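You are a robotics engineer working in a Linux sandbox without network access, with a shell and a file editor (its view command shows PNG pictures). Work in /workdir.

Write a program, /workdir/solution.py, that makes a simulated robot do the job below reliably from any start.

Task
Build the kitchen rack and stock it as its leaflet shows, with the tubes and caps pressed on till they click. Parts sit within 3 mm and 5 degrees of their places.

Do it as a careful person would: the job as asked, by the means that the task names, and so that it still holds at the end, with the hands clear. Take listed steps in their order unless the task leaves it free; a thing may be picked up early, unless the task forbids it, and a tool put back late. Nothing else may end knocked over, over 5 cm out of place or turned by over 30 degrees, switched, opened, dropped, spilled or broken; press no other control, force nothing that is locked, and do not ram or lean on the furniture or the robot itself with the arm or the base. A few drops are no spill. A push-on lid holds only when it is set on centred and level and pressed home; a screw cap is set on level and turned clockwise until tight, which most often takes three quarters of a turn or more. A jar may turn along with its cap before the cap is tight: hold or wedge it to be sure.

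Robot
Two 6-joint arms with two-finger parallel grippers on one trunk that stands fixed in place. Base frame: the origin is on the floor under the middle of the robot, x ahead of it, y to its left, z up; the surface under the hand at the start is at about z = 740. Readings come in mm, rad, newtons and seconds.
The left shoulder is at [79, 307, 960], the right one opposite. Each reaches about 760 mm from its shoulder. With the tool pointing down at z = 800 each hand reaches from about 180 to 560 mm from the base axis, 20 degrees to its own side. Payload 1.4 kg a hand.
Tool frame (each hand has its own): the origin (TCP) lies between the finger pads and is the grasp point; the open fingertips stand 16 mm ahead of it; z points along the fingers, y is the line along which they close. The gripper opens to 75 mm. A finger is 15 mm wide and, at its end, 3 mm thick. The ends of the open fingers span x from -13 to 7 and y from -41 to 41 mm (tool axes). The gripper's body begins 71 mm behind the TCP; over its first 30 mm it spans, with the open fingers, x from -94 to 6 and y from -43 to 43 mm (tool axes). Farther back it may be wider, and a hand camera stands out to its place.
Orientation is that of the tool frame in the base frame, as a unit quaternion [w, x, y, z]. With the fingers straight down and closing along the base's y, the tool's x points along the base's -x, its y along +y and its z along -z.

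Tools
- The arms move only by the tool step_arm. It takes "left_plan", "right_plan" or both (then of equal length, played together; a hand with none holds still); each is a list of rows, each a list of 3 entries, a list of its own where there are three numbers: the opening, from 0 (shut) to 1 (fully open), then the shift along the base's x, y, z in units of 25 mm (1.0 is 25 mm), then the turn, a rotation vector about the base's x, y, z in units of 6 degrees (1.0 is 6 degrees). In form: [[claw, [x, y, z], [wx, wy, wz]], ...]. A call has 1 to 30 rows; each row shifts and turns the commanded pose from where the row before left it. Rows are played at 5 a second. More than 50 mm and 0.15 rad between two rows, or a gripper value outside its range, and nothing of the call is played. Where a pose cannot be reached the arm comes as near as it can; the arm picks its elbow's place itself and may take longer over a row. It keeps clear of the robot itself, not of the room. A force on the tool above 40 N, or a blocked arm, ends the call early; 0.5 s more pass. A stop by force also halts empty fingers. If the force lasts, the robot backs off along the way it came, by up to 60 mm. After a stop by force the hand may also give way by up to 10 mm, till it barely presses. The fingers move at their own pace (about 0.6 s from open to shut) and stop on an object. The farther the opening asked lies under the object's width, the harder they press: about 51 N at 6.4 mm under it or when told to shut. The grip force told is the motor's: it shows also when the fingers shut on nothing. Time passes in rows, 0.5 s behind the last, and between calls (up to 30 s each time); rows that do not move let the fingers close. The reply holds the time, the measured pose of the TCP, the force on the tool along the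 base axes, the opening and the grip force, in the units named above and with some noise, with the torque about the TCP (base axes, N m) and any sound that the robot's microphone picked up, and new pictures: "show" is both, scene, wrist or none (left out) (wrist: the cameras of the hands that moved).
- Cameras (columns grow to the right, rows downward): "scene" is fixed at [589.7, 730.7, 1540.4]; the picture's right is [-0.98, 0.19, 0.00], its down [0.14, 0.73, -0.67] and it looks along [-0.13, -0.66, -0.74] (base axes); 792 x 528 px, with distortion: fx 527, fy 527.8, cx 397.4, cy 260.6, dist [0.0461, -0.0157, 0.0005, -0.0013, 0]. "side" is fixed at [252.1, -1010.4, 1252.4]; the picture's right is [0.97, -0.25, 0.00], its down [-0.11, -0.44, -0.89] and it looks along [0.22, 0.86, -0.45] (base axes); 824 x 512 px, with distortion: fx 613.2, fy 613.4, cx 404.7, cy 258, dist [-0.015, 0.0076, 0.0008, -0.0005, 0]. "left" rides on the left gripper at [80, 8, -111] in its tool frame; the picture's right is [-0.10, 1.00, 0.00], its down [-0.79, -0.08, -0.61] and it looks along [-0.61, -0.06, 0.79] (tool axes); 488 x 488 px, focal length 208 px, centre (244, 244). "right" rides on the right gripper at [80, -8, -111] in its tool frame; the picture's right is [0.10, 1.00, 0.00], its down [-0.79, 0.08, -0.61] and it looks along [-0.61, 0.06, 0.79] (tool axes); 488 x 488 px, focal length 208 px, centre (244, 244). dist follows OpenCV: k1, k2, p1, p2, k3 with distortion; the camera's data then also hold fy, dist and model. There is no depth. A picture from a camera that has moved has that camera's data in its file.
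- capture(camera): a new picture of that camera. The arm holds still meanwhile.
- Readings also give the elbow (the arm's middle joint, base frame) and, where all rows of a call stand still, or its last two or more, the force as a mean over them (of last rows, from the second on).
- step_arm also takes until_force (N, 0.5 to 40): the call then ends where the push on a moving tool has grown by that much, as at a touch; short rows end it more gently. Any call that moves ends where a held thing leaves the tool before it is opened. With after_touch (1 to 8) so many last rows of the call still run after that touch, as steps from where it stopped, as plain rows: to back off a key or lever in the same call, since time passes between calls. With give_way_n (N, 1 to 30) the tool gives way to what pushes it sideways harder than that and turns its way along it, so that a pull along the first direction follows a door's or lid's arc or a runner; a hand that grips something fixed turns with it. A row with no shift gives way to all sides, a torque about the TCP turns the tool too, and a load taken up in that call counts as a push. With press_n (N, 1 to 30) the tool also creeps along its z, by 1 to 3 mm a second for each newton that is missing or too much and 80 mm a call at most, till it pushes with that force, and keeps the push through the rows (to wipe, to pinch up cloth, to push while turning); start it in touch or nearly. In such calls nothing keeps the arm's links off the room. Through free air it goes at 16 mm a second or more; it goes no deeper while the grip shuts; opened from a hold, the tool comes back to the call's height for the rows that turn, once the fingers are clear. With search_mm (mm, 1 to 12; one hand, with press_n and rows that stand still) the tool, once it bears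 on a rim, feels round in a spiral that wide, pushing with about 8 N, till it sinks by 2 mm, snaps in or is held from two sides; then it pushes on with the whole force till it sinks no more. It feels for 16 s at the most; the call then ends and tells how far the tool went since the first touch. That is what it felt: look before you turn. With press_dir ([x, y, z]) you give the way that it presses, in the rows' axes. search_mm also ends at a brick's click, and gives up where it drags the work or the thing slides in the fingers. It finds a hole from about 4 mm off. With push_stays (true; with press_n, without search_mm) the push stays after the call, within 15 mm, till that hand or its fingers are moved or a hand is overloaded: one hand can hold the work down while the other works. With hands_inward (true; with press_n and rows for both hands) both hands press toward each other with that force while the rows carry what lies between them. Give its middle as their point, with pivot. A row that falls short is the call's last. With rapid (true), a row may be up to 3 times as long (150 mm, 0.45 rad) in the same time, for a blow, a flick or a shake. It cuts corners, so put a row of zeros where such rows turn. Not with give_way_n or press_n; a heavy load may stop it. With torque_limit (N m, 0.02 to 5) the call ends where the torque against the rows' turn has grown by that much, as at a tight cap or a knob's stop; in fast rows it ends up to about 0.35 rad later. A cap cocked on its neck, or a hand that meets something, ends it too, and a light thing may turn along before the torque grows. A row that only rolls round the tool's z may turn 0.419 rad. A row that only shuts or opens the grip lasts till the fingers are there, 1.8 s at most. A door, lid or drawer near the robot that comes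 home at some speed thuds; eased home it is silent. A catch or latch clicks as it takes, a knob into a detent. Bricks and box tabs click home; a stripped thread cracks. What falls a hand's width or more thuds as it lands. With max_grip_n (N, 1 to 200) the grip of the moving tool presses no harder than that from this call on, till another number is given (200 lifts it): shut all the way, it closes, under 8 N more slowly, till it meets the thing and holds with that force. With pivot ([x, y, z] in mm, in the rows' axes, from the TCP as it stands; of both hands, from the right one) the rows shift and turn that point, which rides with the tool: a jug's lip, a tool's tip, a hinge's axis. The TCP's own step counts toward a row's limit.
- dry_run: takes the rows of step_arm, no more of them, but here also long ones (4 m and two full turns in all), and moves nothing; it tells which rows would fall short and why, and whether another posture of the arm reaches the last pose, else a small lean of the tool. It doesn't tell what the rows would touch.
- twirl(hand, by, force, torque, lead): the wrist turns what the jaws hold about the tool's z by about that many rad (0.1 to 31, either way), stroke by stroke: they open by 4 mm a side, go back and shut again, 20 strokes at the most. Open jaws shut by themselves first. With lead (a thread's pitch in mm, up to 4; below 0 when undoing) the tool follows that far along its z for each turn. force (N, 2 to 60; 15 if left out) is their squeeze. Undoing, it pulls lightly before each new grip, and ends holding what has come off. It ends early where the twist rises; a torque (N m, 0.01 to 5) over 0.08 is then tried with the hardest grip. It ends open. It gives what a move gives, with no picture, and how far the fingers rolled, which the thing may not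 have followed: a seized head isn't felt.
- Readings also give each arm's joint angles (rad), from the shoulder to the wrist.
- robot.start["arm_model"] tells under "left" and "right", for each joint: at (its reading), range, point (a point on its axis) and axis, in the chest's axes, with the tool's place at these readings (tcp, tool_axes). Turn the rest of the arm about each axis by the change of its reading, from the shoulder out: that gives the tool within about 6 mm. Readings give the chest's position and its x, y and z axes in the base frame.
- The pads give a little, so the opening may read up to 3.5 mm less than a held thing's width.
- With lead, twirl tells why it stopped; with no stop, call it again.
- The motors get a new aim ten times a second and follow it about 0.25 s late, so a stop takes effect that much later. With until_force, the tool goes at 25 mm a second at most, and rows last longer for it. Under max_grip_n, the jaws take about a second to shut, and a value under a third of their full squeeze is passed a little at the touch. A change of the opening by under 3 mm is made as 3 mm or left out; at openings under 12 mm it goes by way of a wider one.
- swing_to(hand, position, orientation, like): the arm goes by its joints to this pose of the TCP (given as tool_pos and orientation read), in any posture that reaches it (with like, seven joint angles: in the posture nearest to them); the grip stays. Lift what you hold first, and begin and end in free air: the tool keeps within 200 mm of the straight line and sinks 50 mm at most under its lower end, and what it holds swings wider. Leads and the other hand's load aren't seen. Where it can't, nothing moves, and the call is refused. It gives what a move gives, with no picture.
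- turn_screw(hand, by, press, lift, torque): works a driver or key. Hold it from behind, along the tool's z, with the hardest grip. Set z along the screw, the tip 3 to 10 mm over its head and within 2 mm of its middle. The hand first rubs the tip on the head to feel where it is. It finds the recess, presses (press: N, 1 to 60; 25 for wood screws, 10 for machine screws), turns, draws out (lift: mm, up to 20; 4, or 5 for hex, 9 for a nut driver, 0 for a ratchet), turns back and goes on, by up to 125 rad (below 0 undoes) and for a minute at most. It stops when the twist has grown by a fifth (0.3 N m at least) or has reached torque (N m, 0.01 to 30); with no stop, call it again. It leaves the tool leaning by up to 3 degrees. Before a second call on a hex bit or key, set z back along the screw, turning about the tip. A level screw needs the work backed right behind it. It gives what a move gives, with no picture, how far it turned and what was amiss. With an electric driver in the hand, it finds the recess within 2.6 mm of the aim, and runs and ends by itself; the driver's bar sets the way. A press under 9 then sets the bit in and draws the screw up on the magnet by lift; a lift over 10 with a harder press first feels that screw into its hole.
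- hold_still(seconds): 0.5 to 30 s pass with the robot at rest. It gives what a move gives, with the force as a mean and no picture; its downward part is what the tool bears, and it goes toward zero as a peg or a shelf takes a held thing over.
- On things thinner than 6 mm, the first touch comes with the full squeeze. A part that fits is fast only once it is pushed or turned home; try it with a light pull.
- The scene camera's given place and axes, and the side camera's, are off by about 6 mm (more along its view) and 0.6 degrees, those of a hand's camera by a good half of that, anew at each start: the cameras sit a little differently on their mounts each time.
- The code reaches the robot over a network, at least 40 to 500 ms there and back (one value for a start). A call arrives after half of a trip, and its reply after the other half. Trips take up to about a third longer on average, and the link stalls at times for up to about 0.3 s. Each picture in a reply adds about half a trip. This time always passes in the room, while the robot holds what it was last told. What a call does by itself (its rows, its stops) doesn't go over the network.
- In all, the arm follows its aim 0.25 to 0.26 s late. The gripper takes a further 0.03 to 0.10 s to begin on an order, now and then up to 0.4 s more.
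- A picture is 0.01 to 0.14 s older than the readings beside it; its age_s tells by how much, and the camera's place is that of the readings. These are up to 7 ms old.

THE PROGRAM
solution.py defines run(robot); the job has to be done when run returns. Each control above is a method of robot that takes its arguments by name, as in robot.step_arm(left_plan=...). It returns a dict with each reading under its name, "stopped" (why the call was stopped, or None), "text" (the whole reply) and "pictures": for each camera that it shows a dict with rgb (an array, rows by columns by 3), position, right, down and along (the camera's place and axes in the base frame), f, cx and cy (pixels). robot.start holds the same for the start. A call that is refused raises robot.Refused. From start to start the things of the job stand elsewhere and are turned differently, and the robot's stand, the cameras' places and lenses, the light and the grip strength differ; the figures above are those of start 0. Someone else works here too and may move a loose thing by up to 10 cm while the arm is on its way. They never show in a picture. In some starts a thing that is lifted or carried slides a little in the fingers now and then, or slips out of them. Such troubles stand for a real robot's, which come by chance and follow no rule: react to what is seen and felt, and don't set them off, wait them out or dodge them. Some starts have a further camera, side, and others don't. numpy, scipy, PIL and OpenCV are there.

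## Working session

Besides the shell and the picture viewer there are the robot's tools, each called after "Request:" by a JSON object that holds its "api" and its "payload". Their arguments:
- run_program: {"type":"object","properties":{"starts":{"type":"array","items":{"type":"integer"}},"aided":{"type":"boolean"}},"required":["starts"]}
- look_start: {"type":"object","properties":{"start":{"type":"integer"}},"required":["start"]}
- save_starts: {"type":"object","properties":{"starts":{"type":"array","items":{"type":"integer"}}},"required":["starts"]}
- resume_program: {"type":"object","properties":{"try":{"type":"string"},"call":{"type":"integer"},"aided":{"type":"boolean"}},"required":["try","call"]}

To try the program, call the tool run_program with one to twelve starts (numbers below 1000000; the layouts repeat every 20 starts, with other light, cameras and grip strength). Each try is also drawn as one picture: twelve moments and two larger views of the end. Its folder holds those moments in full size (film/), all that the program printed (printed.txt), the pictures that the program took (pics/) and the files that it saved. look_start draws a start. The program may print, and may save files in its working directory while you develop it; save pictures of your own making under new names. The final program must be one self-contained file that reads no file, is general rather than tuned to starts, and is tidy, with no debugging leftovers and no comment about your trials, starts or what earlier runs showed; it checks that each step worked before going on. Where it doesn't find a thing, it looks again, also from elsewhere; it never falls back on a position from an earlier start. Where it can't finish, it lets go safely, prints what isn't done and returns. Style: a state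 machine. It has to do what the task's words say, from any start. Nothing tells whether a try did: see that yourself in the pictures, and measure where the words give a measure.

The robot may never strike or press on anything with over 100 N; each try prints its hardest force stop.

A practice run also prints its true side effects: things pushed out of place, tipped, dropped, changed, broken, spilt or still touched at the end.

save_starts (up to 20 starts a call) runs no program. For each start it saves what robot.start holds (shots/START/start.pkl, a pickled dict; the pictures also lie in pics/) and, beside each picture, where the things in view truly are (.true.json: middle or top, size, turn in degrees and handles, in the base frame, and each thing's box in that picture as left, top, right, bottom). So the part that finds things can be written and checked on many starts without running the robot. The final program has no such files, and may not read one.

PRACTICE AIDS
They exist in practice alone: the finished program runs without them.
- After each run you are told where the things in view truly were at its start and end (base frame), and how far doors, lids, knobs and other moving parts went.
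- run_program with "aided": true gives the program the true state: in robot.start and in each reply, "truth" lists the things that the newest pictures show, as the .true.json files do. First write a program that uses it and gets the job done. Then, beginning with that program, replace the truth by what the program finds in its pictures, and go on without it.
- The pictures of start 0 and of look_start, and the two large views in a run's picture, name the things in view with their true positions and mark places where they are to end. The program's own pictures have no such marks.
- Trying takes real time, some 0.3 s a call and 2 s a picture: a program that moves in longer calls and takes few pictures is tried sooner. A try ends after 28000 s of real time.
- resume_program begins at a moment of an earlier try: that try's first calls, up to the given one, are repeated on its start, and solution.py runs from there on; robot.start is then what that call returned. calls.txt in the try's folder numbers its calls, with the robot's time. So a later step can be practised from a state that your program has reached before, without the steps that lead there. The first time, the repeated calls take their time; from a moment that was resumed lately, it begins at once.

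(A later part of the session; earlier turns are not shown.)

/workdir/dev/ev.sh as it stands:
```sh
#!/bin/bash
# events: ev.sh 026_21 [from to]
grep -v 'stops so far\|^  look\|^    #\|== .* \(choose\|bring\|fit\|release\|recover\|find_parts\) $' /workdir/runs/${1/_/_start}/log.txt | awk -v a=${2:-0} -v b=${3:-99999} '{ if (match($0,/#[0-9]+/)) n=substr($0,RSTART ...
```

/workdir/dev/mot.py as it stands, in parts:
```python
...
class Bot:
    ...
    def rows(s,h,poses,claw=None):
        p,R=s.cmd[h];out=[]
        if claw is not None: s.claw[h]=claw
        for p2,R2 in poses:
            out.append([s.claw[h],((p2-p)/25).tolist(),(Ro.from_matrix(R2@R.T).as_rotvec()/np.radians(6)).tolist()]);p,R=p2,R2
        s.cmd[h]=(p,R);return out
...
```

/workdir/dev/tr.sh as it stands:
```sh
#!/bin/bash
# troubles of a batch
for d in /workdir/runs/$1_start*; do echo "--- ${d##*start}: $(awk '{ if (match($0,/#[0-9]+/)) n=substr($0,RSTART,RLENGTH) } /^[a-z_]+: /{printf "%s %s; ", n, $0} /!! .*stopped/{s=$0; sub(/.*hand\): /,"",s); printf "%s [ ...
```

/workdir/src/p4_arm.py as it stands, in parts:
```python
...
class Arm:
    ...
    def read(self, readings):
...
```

Request:
{"api": "run_program", "payload": {"starts": [85,86,83,96], "aided": true}}

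```text
start 85: the program ran to its end; ended at 1832 s after 969 calls; force stops 4, the hardest at 44 N; side effects: none; picture: runs/035_start85/film.png
truly, at the start (base frame, mm): rack base middle [542.0, 154.0, 757.0], turned -84.0 degrees; rack shelf middle [619.0, 462.0, 762.0], turned -73.0 degrees; rack shelf middle [745.0, -270.0, 762.0], turned -89.0 degrees; food bag box middle [361.0, 519.0, 765.0], turned -73.0 degrees; glove box middle [516.0, -83.0, 758.0], turned -99.0 degrees; baking paper box middle [701.0, 143.0, 760.0], turned -89.0 degrees; long tube middle [332.0, 13.0, 751.0], turned 65.0 degrees; short tube middle [356.0, -60.0, 751.0], turned -61.0 degrees; corner cap middle [692.0, -17.0, 750.0], turned 124.0 degrees; long tube middle [410.0, 362.0, 751.0], turned -103.0 degrees; short tube middle [432.0, -43.0, 751.0], turned -37.0 degrees; corner cap middle [286.0, 336.0, 750.0], turned -170.0 degrees; long tube middle [280.0, 190.0, 751.0], turned -67.0 degrees; short tube middle [377.0, -156.0, 751.0], turned 134.0 degrees; corner cap middle [383.0, 116.0, 750.0], turned 142.0 degrees; long tube middle [388.0, 222.0, 751.0], turned -31.0 degrees
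truly, at the end (base frame, mm): rack base middle [343.0, -107.0, 757.0], turned -90.0 degrees; rack shelf middle [343.0, -106.0, 856.0], turned -90.0 degrees; rack shelf middle [343.0, -106.0, 934.0], turned -90.0 degrees; food bag box middle [344.0, -107.0, 772.0], turned 90.0 degrees; glove box middle [343.0, -107.0, 868.0], turned -90.0 degrees; baking paper box middle [344.0, -107.0, 948.0], turned -90.0 degrees; long tube middle [400.0, -202.0, 804.0], turned -105.0 degrees; short tube middle [399.0, -202.0, 894.0], turned -115.0 degrees; corner cap middle [288.0, -202.0, 953.0], turned 23.0 degrees; long tube middle [288.0, -203.0, 804.0], turned 61.0 degrees; short tube middle [287.0, -203.0, 894.0], turned -89.0 degrees; corner cap middle [287.0, -10.0, 953.0], turned 23.0 degrees; long tube middle [287.0, -11.0, 804.0], turned 83.0 degrees; short tube middle [287.0, -11.0, 894.0], turned -65.0 degrees; corner cap middle [400.0, -202.0, 953.0], turned -165.0 degrees; long tube middle [399.0, -10.0, 804.0], turned 55.0 degrees
bring: the left arm was stopped on its way
The rack is built and stocked.
END t 1831.6 calls 969 cpu 84

start 86: the program ran to its end; ended at 1545 s after 891 calls; force stops 4, the hardest at 56 N; side effects: none; picture: runs/035_start86/film.png
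truly, at the start (base frame, mm): rack base middle [551.0, 110.0, 757.0], turned -90.0 degrees; rack shelf middle [668.0, 392.0, 762.0], turned -90.0 degrees; rack shelf middle [753.0, -274.0, 762.0], turned 99.0 degrees; food bag box middle [518.0, 430.0, 765.0], turned 73.0 degrees; glove box middle [360.0, 80.0, 758.0], turned 43.0 degrees; baking paper box middle [693.0, 70.0, 760.0], turned -92.0 degrees; long tube middle [407.0, 347.0, 751.0], turned -60.0 degrees; short tube middle [599.0, -39.0, 751.0], turned -75.0 degrees; corner cap middle [406.0, 267.0, 750.0], turned -132.0 degrees; long tube middle [559.0, 602.0, 751.0], turned -77.0 degrees; short tube middle [624.0, -105.0, 751.0], turned 57.0 degrees; corner cap middle [379.0, -89.0, 750.0], turned 151.0 degrees; long tube middle [409.0, 454.0, 751.0], turned -129.0 degrees; short tube middle [448.0, -141.0, 751.0], turned -149.0 degrees; corner cap middle [383.0, -203.0, 750.0], turned 126.0 degrees; long tube middle [483.0, 277.0, 751.0], turned -89.0 degrees
truly, at the end (base frame, mm): rack base middle [362.0, 102.0, 757.0], turned 2.0 degrees; rack shelf middle [362.0, 102.0, 856.0], turned -178.0 degrees; rack shelf middle [362.0, 103.0, 934.0], turned -178.0 degrees; food bag box middle [362.0, 102.0, 772.0], turned 2.0 degrees; glove box middle [362.0, 102.0, 868.0], turned 3.0 degrees; baking paper box middle [363.0, 103.0, 948.0], turned -178.0 degrees; long tube middle [264.0, 154.0, 804.0], turned 98.0 degrees; short tube middle [460.0, 50.0, 894.0], turned -156.0 degrees; corner cap middle [456.0, 162.0, 953.0], turned -119.0 degrees; long tube middle [461.0, 50.0, 804.0], turned -138.0 degrees; short tube middle [268.0, 42.0, 894.0], turned -44.0 degrees; corner cap middle [269.0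, 43.0, 953.0], turned 70.0 degrees; long tube middle [269.0, 42.0, 804.0], turned 41.0 degrees; short tube middle [264.0, 154.0, 894.0], turned 98.0 degrees; corner cap middle [264.0, 155.0, 953.0], turned 150.0 degrees; long tube middle [456.0, 162.0, 804.0], turned 86.0 degrees
The rack is built and stocked.
END t 1544.5 calls 891 cpu 89

start 83: the program ran to its end; ended at 1923 s after 1064 calls; force stops 5, the hardest at 59 N; side effects: none; picture: runs/035_start83/film.png
truly, at the start (base frame, mm): rack base middle [614.0, 82.0, 757.0], turned 87.0 degrees; rack shelf middle [702.0, 365.0, 762.0], turned -95.0 degrees; rack shelf middle [563.0, -223.0, 762.0], turned -84.0 degrees; food bag box middle [563.0, 321.0, 765.0], turned -90.0 degrees; glove box middle [365.0, -400.0, 758.0], turned -8.0 degrees; baking paper box middle [760.0, -31.0, 760.0], turned -89.0 degrees; long tube middle [423.0, 149.0, 751.0], turned -110.0 degrees; short tube middle [366.0, 28.0, 751.0], turned 64.0 degrees; corner cap middle [327.0, 316.0, 750.0], turned -122.0 degrees; long tube middle [458.0, 371.0, 751.0], turned 97.0 degrees; short tube middle [461.0, 5.0, 751.0], turned -119.0 degrees; corner cap middle [464.0, 223.0, 750.0], turned 162.0 degrees; long tube middle [576.0, 493.0, 751.0], turned 174.0 degrees; short tube middle [497.0, -82.0, 751.0], turned 25.0 degrees; corner cap middle [491.0, 280.0, 750.0], turned 120.0 degrees; long tube middle [406.0, 285.0, 751.0], turned -100.0 degrees
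truly, at the end (base frame, mm): rack base middle [349.0, -131.0, 757.0], turned 87.0 degrees; rack shelf middle [349.0, -131.0, 856.0], turned -93.0 degrees; rack shelf middle [349.0, -131.0, 934.0], turned -93.0 degrees; food bag box middle [349.0, -132.0, 772.0], turned 87.0 degrees; glove box middle [349.0, -132.0, 868.0], turned 87.0 degrees; baking paper box middle [349.0, -133.0, 948.0], turned -94.0 degrees; long tube middle [298.0, -33.0, 804.0], turned 64.0 degrees; short tube middle [410.0, -38.0, 894.0], turned 50.0 degrees; corner cap middle [298.0, -33.0, 953.0], turned 86.0 degrees; long tube middle [401.0, -230.0, 804.0], turned -79.0 degrees; short tube middle [400.0, -230.0, 894.0], turned -106.0 degrees; corner cap middle [400.0, -230.0, 953.0], turned -176.0 degrees; long tube middle [289.0, -224.0, 804.0], turned 6.0 degrees; short tube middle [288.0, -224.0, 894.0], turned -96.0 degrees; corner cap middle [288.0, -224.0, 953.0], turned 89.0 degrees; long tube middle [410.0, -38.0, 804.0], turned 51.0 degrees
take: things have moved around the long tube
The rack is built and stocked.
END t 1923.1 calls 1064 cpu 120

start 96: the program ran to its end; ended at 3541 s after 1602 calls; force stops 28, the hardest at 73 N; side effects: rack middle is still touched; picture: runs/035_start96/film.png
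truly, at the start (base frame, mm): rack base middle [546.0, 22.0, 757.0], turned -87.0 degrees; rack shelf middle [685.0, 382.0, 762.0], turned -116.0 degrees; rack shelf middle [738.0, -385.0, 762.0], turned -4.0 degrees; food bag box middle [507.0, 313.0, 765.0], turned -80.0 degrees; glove box middle [498.0, -411.0, 758.0], turned -180.0 degrees; baking paper box middle [684.0, -7.0, 760.0], turned -85.0 degrees; long tube middle [302.0, 114.0, 751.0], turned 126.0 degrees; short tube middle [259.0, -170.0, 751.0], turned 9.0 degrees; corner cap middle [425.0, 338.0, 750.0], turned -91.0 degrees; long tube middle [334.0, 404.0, 751.0], turned -63.0 degrees; short tube middle [330.0, 7.0, 751.0], turned 138.0 degrees; corner cap middle [403.0, 113.0, 750.0], turned 152.0 degrees; long tube middle [693.0, 186.0, 751.0], turned -17.0 degrees; short tube middle [402.0, -196.0, 751.0], turned -158.0 degrees; corner cap middle [391.0, -79.0, 750.0], turned -171.0 degrees; long tube middle [297.0, 185.0, 751.0], turned 85.0 degrees
truly, at the end (base frame, mm): rack base middle [349.0, -15.0, 757.0], turned 177.0 degrees; rack shelf middle [213.0, -201.0, 843.0], turned -113.0 degrees; rack shelf middle [330.0, -614.0, 762.0], turned -50.0 degrees; food bag box middle [349.0, -15.0, 772.0], turned 177.0 degrees; glove box middle [498.0, -411.0, 758.0], turned -180.0 degrees; baking paper box middle [512.0, 165.0, 760.0], turned -18.0 degrees; long tube middle [251.0, -67.0, 804.0], turned 49.0 degrees; short tube middle [281.0, -137.0, 772.0], turned -78.0 degrees; corner cap middle [425.0, 338.0, 750.0], turned -91.0 degrees; long tube middle [448.0, 36.0, 804.0], turned -145.0 degrees; short tube middle [187.0, -91.0, 811.0], turned -68.0 degrees; corner cap middle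 [403.0, 113.0, 750.0], turned 152.0 degrees; long tube middle [256.0, 45.0, 804.0], turned 94.0 degrees; short tube middle [419.0, -177.0, 751.0], turned 44.0 degrees; corner cap middle [309.0, -375.0, 750.0], turned -137.0 degrees; long tube middle [443.0, -76.0, 804.0], turned 84.0 degrees
bring: the rack is not where it stood
bring: the rack is not where it stood
bring: the rack is not where it stood
bring: the rack is not where it stood
bring: the rack is not where it stood
bring: the rack is not where it stood
Not done: 3 x short tube, 1 x pink box, 1 x orange shelf, 4 x cap, 1 x yellow box
END t 3540.6 calls 1602 cpu 745
```

```bash
cd /workdir/dev; ./tr.sh 035 | cut -c1-900; grep -h DEAFTEST ../runs/035_start{85,86,83}/log.txt | awk '{print $2,$3,$4,$5,$6,$7,$8}' | sort | uniq -c
```

```text
--- 83: #106 take: moved long tube; #279 [the arm was s now ]; #330 [the arm was s now ]; #331 [the force on 44 N ]; #390 [the arm was s now ]; #391 [the arm was s now ]; #605 [the arm was s now ]; #681 [the arm was s now ]; #682 [the force on 45 N ]; #863 [the force on 40 N ]; #864 [the force on 59 N ]; #941 [the force on 45 N ]; 
--- 85: #216 [the arm was s now ]; #291 [the arm was s now ]; #292 [the force on 44 N ]; #463 [the arm was s now ]; #464 [the force on 44 N ]; #539 [the arm was s now ]; #725 [the force on 41 N ]; #803 [the force on 44 N ]; #863 bring: the left arm was stopped on its way; 
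--- 86: #171 [the arm was s now ]; #172 [the force on 40 N ]; #249 [the arm was s now ]; #464 [the arm was s now ]; #564 [the arm was s now ]; #565 [the arm was s now ]; #566 [the arm was s now ]; #783 [the force on 40 N ]; #784 [the force on 50 N ]; #785 [the force on 56 N ]; 
--- 96: #197 [the arm was s now ]; #478 [the arm was s now ]; #479 [the force on 44 N ]; #540 [the force on 40 N ]; #562 [the force on 41 N ]; #564 [the arm was s now ]; #575 fit: the rack is not where it stood; #579 recover: the right arm was stopped on its way; #583 [the force on 40 N ]; #583 recover: the right arm was stopped on its way; #586 [the force on 40 N ]; #586 recover: the right arm was stopped on its way; #591 [the force on 41 N ]; #591 recover: the right hand met something; #596 [the force on 40 N ]; #596 recover: the right hand met something; #601 [the force on 40 N ]; #601 recover: the right hand met something; #606 [the force on 40 N ]; #606 recover: the right hand met something; #612 [the force on 42 N ]; #612 recover: the right hand met something; #618 [the held thied pos]; #618 recover: the short tube slipped out; #635 bring: the rack is not where it stood; #700 take:
      1 cap 1 heard False says False 
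      2 cap 1 heard True says True 
      3 cap 2 heard False says False 
      2 cap 3 heard False says False 
      1 cap 3 heard True says True 
      3 cap 4 heard True says True 
      3 cap 5 heard True says True 
      1 cap 6 heard False says False 
      2 cap 6 heard True says True 
      1 cap 7 heard False says False 
      1 cap 8 heard True says True 
      1 long tube 1 heard True says False
      2 long tube 1 heard True says True
      3 long tube 2 heard False says False
      2 long tube 3 heard False says False
      1 long tube 3 heard False says True
      3 long tube 4 heard True says True
      3 long tube 5 heard True says True
      3 long tube 6 heard True says True
      3 short tube 1 heard True says True
      3 short tube 2 heard False says False
      2 short tube 3 heard False says False
      1 short tube 3 heard True says True
      3 short tube 4 heard True says True
      3 short tube 5 heard True says True
      2 short tube 6 heard True says True
```

```bash
cd /workdir/dev; ./ev.sh 035_96 0 760 70; grep -n DEAFTEST ../runs/035_start96/log.txt
```

```text
#0 look_around 
#35 cap right cost 4 from [396 -74 739] to [320 -376 739] table grip 3 open 42/42 sl 102 117
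#54 short tube right cost 4 from [333 10 751] to [368 -520 750] table grip 9 open 40/40 sl 55 111
#78 base right cost 0 from [552 31 742] to [370 -20 743] table grip 30 open 20/20 sl 47 37
#102 long tube left cost 29 from [699 198 751] to [344 296 750] table grip 15 open 75/40 sl 18 47
#122 tow yellow box left [689 4 739] way [-79 -8 0] z [0, -0, -0]
#131 yellow box left cost 19 from [613 -6 739] to [512 176 740] table grip 23 open 75/75 sl 19 122
#156 long tube left cost -4 from [329 411 750] to [467 37 803] base grip 0 open 40/40 sl 74 49
 ?? #197 stopped in row 4 (left hand): the arm was blocked; the commanded pose is now the measured one
 !! #197 stopped in row 4 (left hand): the arm was blocked; the commanded pose is now the measured one 
 DEAFTEST long tube 1 heard True says True
#206 long tube left cost -2 from [348 300 750] to [268 35 803] base grip 14 open 40/40 sl 69 130
 DEAFTEST long tube 2 heard False says False
 DEAFTEST long tube 3 heard True says True
#262 long tube left cost 2 from [295 188 751] to [296 392 750] table grip 9 open 40/40 sl 143 160
#280 long tube left cost -3 from [296 390 750] to [459 -77 803] base grip 1 open 40/40 sl 86 54
 DEAFTEST long tube 4 heard True says True
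#324 long tube left cost 1 from [302 116 751] to [267 -75 803] base grip 15 open 68/40 sl 69 77
 DEAFTEST long tube 5 heard True says True
#358 blue box left cost -3 from [503 323 740] to [364 -17 747] base grip 12 open 75/75 sl 45 47
#413 beige shelf left cost -3 from [680 397 752] to [366 -17 846] base grip 53 open 20/20 sl 108 55
#443 short tube right cost -3 from [368 -520 750] to [462 -76 895] beige shelf grip 15 open 40/40 sl 94 57
 ?? #478 stopped in row 4 (right hand): the arm was blocked; the commanded pose is now the measured one
 !! #478 stopped in row 4 (right hand): the arm was blocked; the commanded pose is now the measured one 
 ?? #479 stopped in row 6 (right hand): the force on the tool passed its limit at 44 N (the readings are from after the stop); the commanded pose is n
 !! #479 stopped in row 6 (right hand): the force on the tool passed its limit at 44 N (the readings are from after the stop); the commanded pose is n
 DEAFTEST short tube 1 heard True says True
#488 short tube right cost -3 from [266 -169 750] to [462 36 895] beige shelf grip 2 open 40/40 sl 113 35
 DEAFTEST short tube 2 heard False says False
 ?? #540 stopped in row 4 (right hand): the force on the tool passed its limit at 40 N (the readings are from after the stop); the commanded pose is n
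 !! #540 stopped in row 4 (right hand): the force on the tool passed its limit at 40 N (the readings are from after the stop); the commanded pose is n
 DEAFTEST short tube 3 heard False says False
 ?? #562 stopped in row 4 (right hand): the force on the tool passed its limit at 41 N (the readings are from after the stop); the commanded pose is n
 !! #562 stopped in row 4 (right hand): the force on the tool passed its limit at 41 N (the readings are from after the stop); the commanded pose is n
 ?? #564 stopped in row 3 (right hand): the arm was blocked; the commanded pose is now the measured one
 !! #564 stopped in row 3 (right hand): the arm was blocked; the commanded pose is now the measured one 
 DEAFTEST short tube 4 heard True says False
fit: the rack is not where it stood
 ?? #579 the right forearm leant on something, up to 6 N
recover: the right arm was stopped on its way
 ?? #580 the right forearm leant on something, up to 6 N
 ?? #581 the right forearm leant on something, up to 7 N
 ?? #582 the right upper arm leant on something, up to 10 N
 ?? #583 the right forearm leant on something, up to 22 N / stopped in row 6 (right hand): the force on the tool passed its limit at 40 N (the reading
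 !! #583 stopped in row 6 (right hand): the force on the tool passed its limit at 40 N (the readings are from after the stop); the commanded pose is n
recover: the right arm was stopped on its way
 ?? #586 the right forearm leant on something, up to 22 N / stopped in row 6 (right hand): the force on the tool passed its limit at 40 N (the reading
 !! #586 stopped in row 6 (right hand): the force on the tool passed its limit at 40 N (the readings are from after the stop); the commanded pose is n
recover: the right arm was stopped on its way
 ?? #587 the right forearm leant on something, up to 6 N
 ?? #588 the right forearm leant on something, up to 6 N
 ?? #589 the right forearm leant on something, up to 6 N
 ?? #590 the right forearm leant on something, up to 15 N
 ?? #591 the right forearm leant on something, up to 25 N / stopped in row 3 (right hand): the force on the tool passed its limit at 41 N (the reading
 !! #591 stopped in row 3 (right hand): the force on the tool passed its limit at 41 N (the readings are from after the stop); the commanded pose is n
recover: the right hand met something
 ?? #592 the right forearm leant on something, up to 5 N
 ?? #593 the right forearm leant on something, up to 5 N
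 ?? #594 the right forearm leant on something, up to 5 N
 ?? #595 the right forearm leant on something, up to 11 N
 ?? #596 the right forearm leant on something, up to 17 N / stopped in row 4 (right hand): the force on the tool passed its limit at 40 N (the reading
 !! #596 stopped in row 4 (right hand): the force on the tool passed its limit at 40 N (the readings are from after the stop); the commanded pose is n
recover: the right hand met something
 ?? #600 the right forearm leant on something, up to 10 N
 ?? #601 the right forearm leant on something, up to 15 N / stopped in row 4 (right hand): the force on the tool passed its limit at 40 N (the reading
 !! #601 stopped in row 4 (right hand): the force on the tool passed its limit at 40 N (the readings are from after the stop); the commanded pose is n
recover: the right hand met something
 ?? #606 the right forearm leant on something, up to 13 N / stopped in row 6 (right hand): the force on the tool passed its limit at 40 N (the reading
 !! #606 stopped in row 6 (right hand): the force on the tool passed its limit at 40 N (the readings are from after the stop); the commanded pose is n
recover: the right hand met something
159:  DEAFTEST long tube 1 heard True says True
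184:  DEAFTEST long tube 2 heard False says False
209:  DEAFTEST long tube 3 heard True says True
263:  DEAFTEST long tube 4 heard True says True
288:  DEAFTEST long tube 5 heard True says True
397:  DEAFTEST short tube 1 heard True says True
419:  DEAFTEST short tube 2 heard False says False
451:  DEAFTEST short tube 3 heard False says False
486:  DEAFTEST short tube 4 heard True says False
639:  DEAFTEST short tube 5 heard False says False
711:  DEAFTEST short tube 6 heard False says False
756:  DEAFTEST short tube 7 heard False says False
830:  DEAFTEST short tube 8 heard False says False
874:  DEAFTEST short tube 9 heard False says False
```

View /workdir/runs/035_start96/film.png

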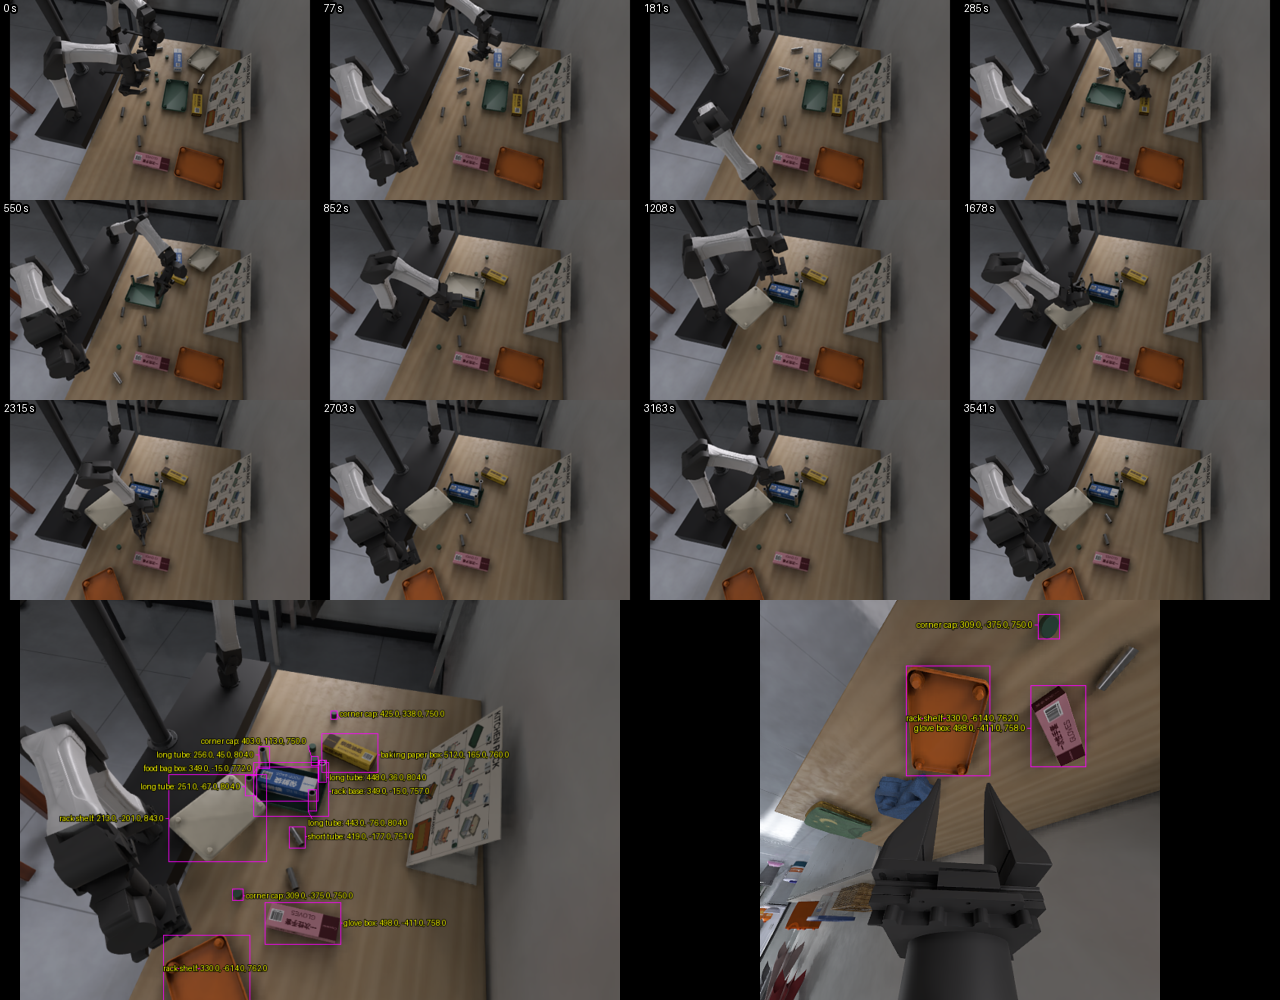

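```bash
cd /workdir/dev; sed -n 452,500p ../runs/035_start96/log.txt | cut -c1-420 | grep -v '??'
```

```text
    #542 t926.0 miss [-4.7  2.2  9.6] [1.  3.2 0.6] lead [-9.   0.9  2.6] F[-0.1 -5.4  1.1] w20.6 g53.3
    #543 t927.5 miss [-12.4  -1.9  13.3] [-0.5  4.3  0.8] lead [ 1.7  1.8 14.2] F[5.2 7.7 1.4] w20.6 g52.4
    #544 t928.5 miss [-12.5  -2.   13.3] [-0.5  4.3  0.8] lead [ 1.8  1.9 14.2] F[4.3 7.1 1. ] w20.6 g52.6
  look #544 r short tu q0.73 n33 s0.7 [0.1 0.  0. ][-0.1  0.1  0. ] T[-4 -6  0]t4/4 | beige sh q0.78 n67 s2.8 [ 3.2 -2.  -0.9][ 0.2 -0.1  0.8] T[-4 -3 -1]y-2t0/0 | short tu q0.66 n51 s1.0 [-0.5  0.  -0.4][-0.   0.1 -0. ] T[-8 -5 -1]t180/180
    #545 t930.2 miss [-7.7 -1.  19.5] [-0.6  1.9  0.2] lead [ 6.3  4.2 16.2] F[2.9 4.1 1.2] w20.6 g52.9
    #546 t931.1 miss [-3.3  1.  18.4] [ 0.   0.2 -0.2] lead [ 6.8  4.5 16.9] F[3.1 6.7 0.3] w20.6 g52.9
    #547 t932.1 miss [-2.5  1.8 18.8] [ 0.2 -0.1 -0.2] lead [ 5.9  4.  16.3] F[ 1.5  2.7 -0.3] w20.6 g52.8
  look #547 r short tu q0.69 n33 s0.5 [0.1 0.  0. ][-0.   0.1  0. ] T[-5 -6 -1]t0/1 | beige sh q0.79 n70 s1.2 [ 0.6 -0.1  0. ][-0.1  0.1  0.2] T[-4 -3 -1]y-2t0/0 | short tu q0.63 n49 s0.6 [-0.2 -0.1 -0.2][-0.1  0.  -0. ] T[-8 -6 -1]t180/180
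    #548 t933.6 miss [-2.2  2.  17.4] [ 0.1 -0.2 -0.3] lead [ 5.4  3.2 16.4] F[2.5 5.3 0.2] w20.6 g53.0
    #549 t934.9 miss [-2.9  1.5 15.2] [ 0.1 -0.3  0.1] lead [ 5.6  2.9 18.3] F[3.5 7.7 0.1] w20.6 g53.2
    #550 t936.2 miss [-2.2  2.4 15.9] [ 0.2 -0.5  0.2] lead [ 4.6  2.4 16.5] F[-0.3 -0.7 -1.6] w20.6 g52.7
    #551 t937.4 miss [-2.9  1.7 14.8] [-0.  -0.3  0.3] lead [ 4.6  2.4 14. ] F[ 0.2  0.7 -0.7] w20.6 g52.5
    #552 t938.7 miss [-2.9  1.9 13.2] [-0.4 -0.   0.1] lead [ 3.6  2.7 10.4] F[-3.2 -7.1 -0.6] w20.6 g52.9
    #553 t940.0 miss [-0.  -1.  11.5] [-0.6 -1.8 -0.5] lead [2.1 3.6 3.8] F[-1.1  6.3  7.3] w20.6 g53.2
    #554 t941.2 miss [ 0.7 -0.5  9.4] [-0.4 -2.1 -0.6] lead [-1.2  5.4 -3.2] F[-2.7  4.3 10.4] w20.6 g52.9
    #556 t942.9 miss [ 1.7 -1.6  8.1] [-0.6 -2.6 -0.8] lead [-12.5   6.6 -19.8] F[-2.9  1.9 18.2] w20.6 g53.0
    #557 t944.3 miss [ 1.8 -1.6  5.3] [-1.3 -2.3 -0.8] lead [-22.8   7.4 -31.1] F[-3.6 -0.8 22.1] w20.6 g52.5
    #558 t945.8 miss [ 0.9 -2.7  2.1] [-1.5 -2.1 -0.7] lead [-29.2   8.6 -37.2] F[-2.3  2.7 25.9] w20.6 g53.3
    #559 t947.2 miss [ 0.3 -3.2 -2. ] [-2.  -1.6 -0.6] lead [-36.2   8.8 -42.2] F[-3.7 -0.7 26.3] w20.6 g53.1
    #560 t948.7 miss [-0.2 -3.5 -3.4] [-2.1 -1.5 -0.5] lead [-41.9   8.6 -48.4] F[-2.2  2.1 31.5] w20.6 g52.8
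    #561 t950.1 miss [-0.2 -3.3 -4.4] [-2.2 -1.3 -0.5] lead [-48.4   7.9 -53.8] F[-3.3 -2.8 35. ] w20.6 g52.9
   !! #562 t951.6 stopped in row 4 (right hand): the force on the tool passed its limit at 41 N (the readings are from after the stop); the commanded pose is now the measured one 
    #562 t951.6 miss [ 4.8 -1.5  6.1] [-1.8 -3.3 -0.6] lead [0. 0. 0.] F[-3.1 -4.  39.4] w20.6 g53.1
   !! #563 t953.5  snap
    #563 t953.5 miss [ -1.8  -5.  -17.2] [-2.3  0.5 -0.2] lead [-60.5   8.6 -54. ] F[ 2.   1.8 32.2] w20.6 g52.7
   !! #564 t954.7 stopped in row 3 (right hand): the arm was blocked; the commanded pose is now the measured one 
    #564 t954.7 miss [ 3.3 -2.8 -5.8] [-1.6 -1.6 -0.5] lead [0. 0. 0.] F[-3.6 -3.7  9.8] w20.6 g52.8
    #565 t956.4 miss [ 2.9 -0.8 -0.9] [-0.7 -1.4 -0.5] lead [-3.4  5.2  6.6] F[ 3.3 -0.2 -2.4] w20.6 g53.0
    #566 t957.7 miss [-0.5  2.   2.3] [ 0.1  0.1 -0.1] lead [-1.   3.6 12.9] F[ 3.3  1.5 -4.2] w20.6 g52.9
    #567 t958.9 miss [-2.3  3.2  6.4] [0.6 0.8 0. ] lead [ 0.5  2.6 15.3] F[ 2.4 -0.1 -5.4] w20.6 g53.1
    #568 t960.2 miss [-2.6  3.3  8.1] [ 0.6  0.9 -0. ] lead [ 0.7  2.5 16.2] F[ 2.8 -0.8 -5.7] w20.6 g53.3
    #569 t961.3 miss [-2.6  3.3  8.3] [ 0.6  0.9 -0. ] lead [ 0.7  2.5 16. ] F[ 2.7 -0.3 -5.1] w20.6 g52.9
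  DEAFTEST short tube 4 heard True says False
  look #569 r short tu q0.62 n33 s0.8 [0.1 0.  0.1][0.  0.1 0. ] T[-3 -9 -1]t3/1 | beige sh q0.57 n71 s3.5 [ 4.  -2.3 10.2][-0.1 -3.2 -0.4] T[-6 -1  2]y-2t3/3 | beige sh q0.54 n88 s3.2 [ 8.2 -5.9  3.7][-1.6 -3.  -0.5] T[-2 -4 -1]y-2t3/3
    #570 t963.0 miss [ 2.7  1.  29. ] [1.4 0.5 0.1] lead [ 3.1 -0.1 18.8] F[ 0.7  0.7 -4.1] w20.6 g53.1
    #571 t963.9 miss [ 2.8  0.6 29.4] [0.8 0.7 0.4] lead [ 5.5 -2.6 15.6] F[-2.7 -5.3 -3.2] w20.6 g52.9
    #572 t965.0 miss [ 2.8  0.1 29.6] [0.6 0.8 0.4] lead [ 5.4 -2.1 15.7] F[-0.7  0.2 -1.5] w20.6 g52.8
  look #572 r short tu q0.60 n33 s0.7 [-0.  0.  0.][ 0.   0.1 -0. ] T[-6 -6 -1]t3/1 | beige sh NO q0.13 n57 s1.6 [-1.2  0.8  0.7][ 0.1  0.2 -0.8] T[-5 -2 32]y-2t3/0 | beige sh NO q0.37 n77 s5.6 [-24.2  21.8   4.3][-0.  -0.3  1.8] T[-5 -2 32]y-2t3/0 | short tu NO q0.29 n57 s2.2 [-0.   4.8 -1.2][-0.1  0.1  1. ] T[-7 -5 26]t177/180
    #573 t966.2 miss [ 3.4 -4.3 21.7] [-0.4  0.5  0.2] lead [ 7.4 -0.4 16.3] F[-0.3  1.8 -0.7] w20.6 g53.6
    #574 t967.0 miss [ 5.6 -3.2 20.7] [-0.3 -0.   0.1] lead [ 7.1  0.2 14.5] F[-3.2 -8.2 -2.2] w20.6 g52.7
    #575 t968.1 miss [ 5.9 -3.3 21. ] [-0.3 -0.1  0. ] lead [ 6.9  0.3 14.2] F[-3.4 -7.5 -2.2] w20.6 g53.0
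fit: the rack is not where it stood
  look #575 r short tu q0.65 n35 s0.6 [0.1 0.  0.1][0.  0.1 0. ] T[-5 -7  0]t2/0 | beige sh NO q0.26 n64 s4.0 [-3.1  3.1  2.2][1.  0.2 1.2] T[-2 -5 23]y-2t2/0 | beige sh NO q0.37 n75 s3.7 [-13.   20.8   0.7][-0.5  0.2  1.3] T[-2 -5 23]y-2t2/0 | short tu NO q0.34 n47 s2.8 [ 0.6  5.3 -2.2][-0.4  0.2  1. ] T[-4 -9 19]t178/180
== #575 t968.1 recover 
recover: the right arm was stopped on its way
== #579 t978.5 recover 
```

```bash
cd /workdir/dev; grep -B4 'long tube 1 heard True says False\|long tube 3 heard False says True' ../runs/035_start8*/log.txt | cut -c9-520; grep -h -B3 'DEAFTEST' ../runs/035_start{83,85,86,96}/log.txt | grep 'look\|DEAF' | sed -E 's/ s[0-9.]+ \[[^]]*\]\[[^]]*\]//g; s/T\[[^|]*//g; s/ +/ /g' | grep -A1 look | grep -v '^--' | paste - - | cut -c1-190 | head -60
```

```text
035_start83/log.txt-    #281 t621.7 miss [-0.5  1.3  0.2] [0.1 0.5 0.3] lead [2.7 0.1 6.7] F[ 7.9 -3.2  0.2] w21.1 g54.5
035_start83/log.txt-    #282 t623.0 miss [0.1 2.4 4.3] [0.7 0.2 0.2] lead [ 1.9 -1.3 11.3] F[ 3.5 -1.9 -3. ] w21.1 g54.0
035_start83/log.txt-    #283 t624.4 miss [0.2 3.6 7.1] [ 1.2 -0.1  0.2] lead [ 2.1 -2.  13.2] F[ 1.3 -1.1 -4.1] w21.1 g53.7
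035_start83/log.txt-    #284 t625.5 miss [0.5 3.7 7.6] [ 1.3 -0.1  0.1] lead [ 2.  -2.1 13.1] F[ 2.2 -1.3 -3.7] w21.1 g54.2
035_start83/log.txt:  DEAFTEST long tube 1 heard True says False

035_start83/log.txt-    #334 t692.6 miss [ 0.  -1.   8.9] [-1.   0.7  0.2] lead [ 2.5 -5.3 21.7] F[ 2.2 -0.8 -4.8] w21.1 g53.6
035_start83/log.txt-    #335 t693.7 miss [ 0.  -1.1  9.1] [-1.   0.7  0.2] lead [ 2.5 -5.2 21.5] F[ 1.4 -0.5 -4.9] w21.1 g53.9
035_start83/log.txt-  look #335 l long tub q0.91 n57 s4.1 [ 0.3 -0.  -0.3][ 0.  -0.1  0. ] T[0 2 0]t1/179 | base q0.86 n135 s4.6 [0.7 0.6 9.7][ 0.3  0.6 -0.2] T[2 3 3]y-0t1/1 | base q0.87 n136 s0.5 [0.7 0.4 1. ][ 0.2  0.3 -0.2] T[ 1  2 -2]y-0t1/0
035_start83/log.txt-    #336 t695.2 miss [2.5 0.  8.5] [-0.3 -0.3 -0.2] lead [ 1.8 -4.  14.6] F[-5.8  0.9  0.2] w21.1 g54.1
035_start83/log.txt:  DEAFTEST long tube 3 heard False says True
 look #335 l long tub q0.91 n57 | base q0.86 n135 | base q0.87 n136 	 DEAFTEST long tube 3 heard False says True
 look #396 l long tub q0.81 n60 | base q0.82 n103 | base q0.82 n103 	 DEAFTEST long tube 4 heard True says True
 look #610 l short tu q0.87 n53 | beige sh q0.80 n125 | beige sh q0.81 n127 	 DEAFTEST short tube 1 heard True says True
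 look #687 r short tu q0.83 n52 | beige sh q0.73 n122 | beige sh q0.75 n120 	 DEAFTEST short tube 4 heard True says True
 look #868 r cap NO q0.49 n15 | orange s q0.65 n50 | orange s q0.66 n50 	 DEAFTEST cap 1 heard True says True
 look #946 r cap q0.67 n24 | orange s q0.69 n129 | orange s q0.67 n130 	 DEAFTEST cap 4 heard True says True
 look #221 l long tub q0.85 n60 | base q0.85 n141 | base q0.83 n142 	 DEAFTEST long tube 1 heard True says True
 look #297 r long tub NO q0.84 n61 | base q0.76 n116 | base q0.86 n112 	 DEAFTEST long tube 4 heard True says True
 look #469 r short tu q0.89 n53 | beige sh q0.79 n119 | beige sh q0.80 n119 	 DEAFTEST short tube 1 heard True says True
 look #544 r short tu q0.92 n55 | beige sh q0.84 n66 | beige sh q0.84 n66 	 DEAFTEST short tube 4 heard True says True
 look #729 r cap q0.69 n14 | orange s q0.70 n102 | orange s q0.79 n100 	 DEAFTEST cap 1 heard True says True
 look #808 r cap q0.75 n16 | orange s q0.78 n41 | orange s q0.88 n42 	 DEAFTEST cap 4 heard True says True
 look #177 l long tub NO q0.91 n57 | base q0.86 n132 | base q0.87 n132 	 DEAFTEST long tube 1 heard True says True
 look #254 l long tub NO q0.83 n58 | base q0.81 n96 | base q0.91 n97 	 DEAFTEST long tube 4 heard True says True
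 look #469 l short tu q0.93 n52 | beige sh q0.91 n108 | beige sh q0.91 n108 	 DEAFTEST short tube 1 heard True says True
 look #570 l short tu q0.51 n55 | beige sh q0.84 n114 | beige sh q0.88 n117 	 DEAFTEST short tube 4 heard True says True
 look #789 l cap NO q0.16 n18 | orange s q0.68 n41 | orange s q0.81 n33 	 DEAFTEST cap 4 heard True says True
 look #202 l long tub q0.83 n27 | base q0.91 n60 | base q0.85 n57 	 DEAFTEST long tube 1 heard True says True
 look #320 l long tub q0.65 n35 | base q0.76 n53 | base q0.79 n57 	 DEAFTEST long tube 4 heard True says True
 look #484 r short tu q0.88 n53 | beige sh q0.61 n51 | beige sh q0.87 n57 	 DEAFTEST short tube 1 heard True says True
```

```bash
cd /workdir/dev; python3 - <<E
import glob,re
import numpy as np
N=0;F=[]
for f in sorted(glob.glob('../runs/02[6-9]*/log.txt')+glob.glob('../runs/03[012]*/log.txt')):
    L=open(f).read().split('\n');kind=''
    for i,l in enumerate(L):
        m=re.match(r'== #(\d+) \S+ take (.*?) (left|right) cost.*\] (table|base|beige|orange)',l)
        if m: kind=m[2] if m[4]!='table' else ''
        if re.match(r'== #\d+ \S+ fit',l) and ('tube' in kind or 'cap' in kind):
            j=i+1;rows=[];snap=None;looks=0;first=[]
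            while j<len(L) and not L[j].startswith('=='):
                m=re.match(r'    #(\d+) \S+ miss \[([^]]*)\].*F\[([^]]*)\]',L[j])
                if m: rows.append((int(m[1]),float(m[2].split()[2]),float(m[3].split()[2])))
                if 'snap' in L[j] and snap is None: snap=len(rows)
                if L[j].startswith('  look') and snap is None and not first: first=list(rows)
                j+=1
            N+=1
            if snap is not None and not first: F.append(max(r[2] for r in rows[:snap+1]))
            else:
                r=first or rows;print(f[8:20],l[3:8],kind,'later snap' if snap else 'NO SNAP','minz',min(x[1] for x in r),'maxF',max(x[2] for x in r))
print(N,np.percentile(F,[0,1,5,25,50,75,95,99,100]))
E
grep -A2 'long tube 1 heard True says False' ../runs/035_start83/log.txt | cut -c1-420;  sed -n '/^== #77[0-9] .* fit/,/^fit: /p' ../runs/032_start72/log.txt | grep -v '??' | cut -c1-130 | head -24; grep -n '^ *\(78[0-9]\|79[0-2]\)\b' ../runs/032_start72/calls.txt | cut -c1-100
```

```text
026_start21/ #188  long tube later snap minz 11.1 maxF 8.9
026_start21/ #941  cap NO SNAP minz -18.1 maxF 2.3
026_start21/ #1118 cap NO SNAP minz -52.6 maxF 2.7
026_start21/ #1290 cap NO SNAP minz -14.2 maxF 2.0
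026_start21/ #1466 cap NO SNAP minz -62.8 maxF 2.4
026_start21/ #1647 cap NO SNAP minz -50.3 maxF 2.4
026_start21/ #1835 cap NO SNAP minz -34.6 maxF 1.9
026_start21/ #2019 cap NO SNAP minz -18.3 maxF 2.9
026_start21/ #2194 cap NO SNAP minz -79.2 maxF 28.7
026_start21/ #2372 cap NO SNAP minz -25.9 maxF 1.5
026_start21/ #2654 cap NO SNAP minz -40.2 maxF 1.8
026_start21/ #2833 cap NO SNAP minz -19.7 maxF 7.3
026_start21/ #3003 cap NO SNAP minz -53.8 maxF 2.2
026_start21/ #3194 cap NO SNAP minz -76.4 maxF 2.4
026_start21/ #3371 cap NO SNAP minz -18.3 maxF 3.6
026_start21/ #3540 cap NO SNAP minz -32.8 maxF 1.7
026_start21/ #3719 cap NO SNAP minz -58.7 maxF 2.1
026_start23/ #141  long tube later snap minz 8.4 maxF 11.7
026_start23/ #241  long tube later snap minz 7.2 maxF 12.0
026_start28/ #139  long tube later snap minz -13.4 maxF 24.6
026_start28/ #307  long tube NO SNAP minz -27.1 maxF 21.8
026_start28/ #679  long tube NO SNAP minz 13.5 maxF 1.8
026_start28/ #809  long tube NO SNAP minz -27.3 maxF 24.9
026_start31/ #147  long tube NO SNAP minz 11.6 maxF 7.4
028_start21/ #418  short tube NO SNAP minz 12.7 maxF 10.6
029_start20/ #177  long tube NO SNAP minz 11.2 maxF 4.4
029_start20/ #246  long tube NO SNAP minz 10.8 maxF 10.4
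029_start20/ #420  long tube later snap minz 12.3 maxF 6.8
029_start26/ #415  short tube later snap minz 5.0 maxF 4.7
029_start26/ #504  short tube later snap minz 9.8 maxF 0.3
029_start26/ #619  cap later snap minz 11.3 maxF 16.2
029_start28/ #240  long tube later snap minz 7.1 maxF 2.3
029_start31/ #220  long tube NO SNAP minz 11.6 maxF 10.0
029_start31/ #839  cap later snap minz 6.7 maxF 2.4
029_start32/ #175  long tube later snap minz 6.6 maxF 1.1
029_start32/ #295  long tube later snap minz 7.5 maxF 2.4
029_start32/ #489  short tube later snap minz 7.8 maxF 1.9
029_start32/ #640  cap later snap minz 8.0 maxF 2.1
029_start33/ #713  cap later snap minz 6.9 maxF 2.3
030_start40/ #449  short tube later snap minz 9.0 maxF 2.0
030_start42/ #240  long tube later snap minz 6.4 maxF 1.4
030_start42/ #396  long tube later snap minz 7.0 maxF 1.8
030_start42/ #568  short tube later snap minz 11.4 maxF 6.7
030_start42/ #857  cap later snap minz 7.4 maxF 2.7
030_start44/ #123  long tube NO SNAP minz 10.9 maxF 6.2
030_start44/ #495  short tube later snap minz 7.6 maxF 1.5
030_start47/ #730  cap NO SNAP minz 13.2 maxF 11.9
030_start48/ #435  short tube later snap minz 7.6 maxF 1.1
030_start48/ #529  short tube NO SNAP minz 11.0 maxF 9.1
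030_start48/ #719  cap NO SNAP minz 9.7 maxF 9.6
030_start48/ #794  cap later snap minz 11.6 maxF 11.8
030_start52/ #433  short tube later snap minz 7.3 maxF 1.6
030_start52/ #680  cap NO SNAP minz 7.5 maxF 2.2
030_start52/ #753  cap NO SNAP minz 10.2 maxF 10.3
030_start52/ #832  cap later snap minz 7.0 maxF 3.3
030_start54/ #180  long tube later snap minz 7.1 maxF 3.1
030_start54/ #477  short tube later snap minz 12.6 maxF 11.1
031_start58/ #257  long tube later snap minz 11.4 maxF 8.0
031_start59/ #316  long tube later snap minz 12.9 maxF 10.9
031_start59/ #760  cap later snap minz 12.7 maxF 12.0
031_start62/ #573  cap later snap minz 12.1 maxF 17.6
031_start65/ #798  cap later snap minz 11.1 maxF 11.6
032_start61/ #566  cap later snap minz 11.8 maxF 13.2
032_start63/ #838  cap later snap minz 11.4 maxF 8.9
032_start67/ #647  cap later snap minz 12.8 maxF 11.3
032_start70/ #673  short tube later snap minz 11.1 maxF 6.7
032_start70/ #902  cap later snap minz -16.4 maxF 38.2
032_start70/ #1043 cap later snap minz 11.5 maxF 8.9
032_start72/ #452  short tube later snap minz 12.0 maxF 13.4
032_start72/ #767  cap NO SNAP minz -11.2 maxF 41.0
032_start76/ #432  short tube NO SNAP minz -79.0 maxF 22.7
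032_start76/ #651  short tube NO SNAP minz 11.5 maxF 15.5
486 [10.8   11.826 13.3   16.4   19.8   23.375 26.9   29.448 35.9  ]
  DEAFTEST long tube 1 heard True says False
  look #284 l long tub q0.91 n57 s1.9 [ 0.2 -0.1  0.1][ 0.  -0.1 -0. ] T[-2  2 -2]t2/179 | base q0.86 n131 s3.9 [ 6.3 -1.1  4.3][-0.2 -1.   0.2] T[1 2 0]y0t1/1 | base q0.86 n132 s2.1 [ 6.3 -1.2 -2.8][-0.3 -1.2  0.1] T[ 1  2 -4]y0t1/1
    #285 t627.5 miss [ 0.3  2.5 25.2] [ 2.4 -1.3 -0.1] lead [ 0.4 -5.9 19.3] F[ 6.8 -2.2 -5. ] w21.1 g53.9
780:780 1341.5 s step_arm
781:781 1341.6 s dry_run
782:782 1343.1 s step_arm
783:783 1343.2 s dry_run
784:784 1344.7 s step_arm
785:785 1344.8 s dry_run
786:786 1346.3 s step_arm
787:787 1346.4 s dry_run
788:788 1347.9 s step_arm
789:789 1348.0 s dry_run
790:790 1349.3 s step_arm
791:791 1351.0 s step_arm
792:792 1352.6 s step_arm
```

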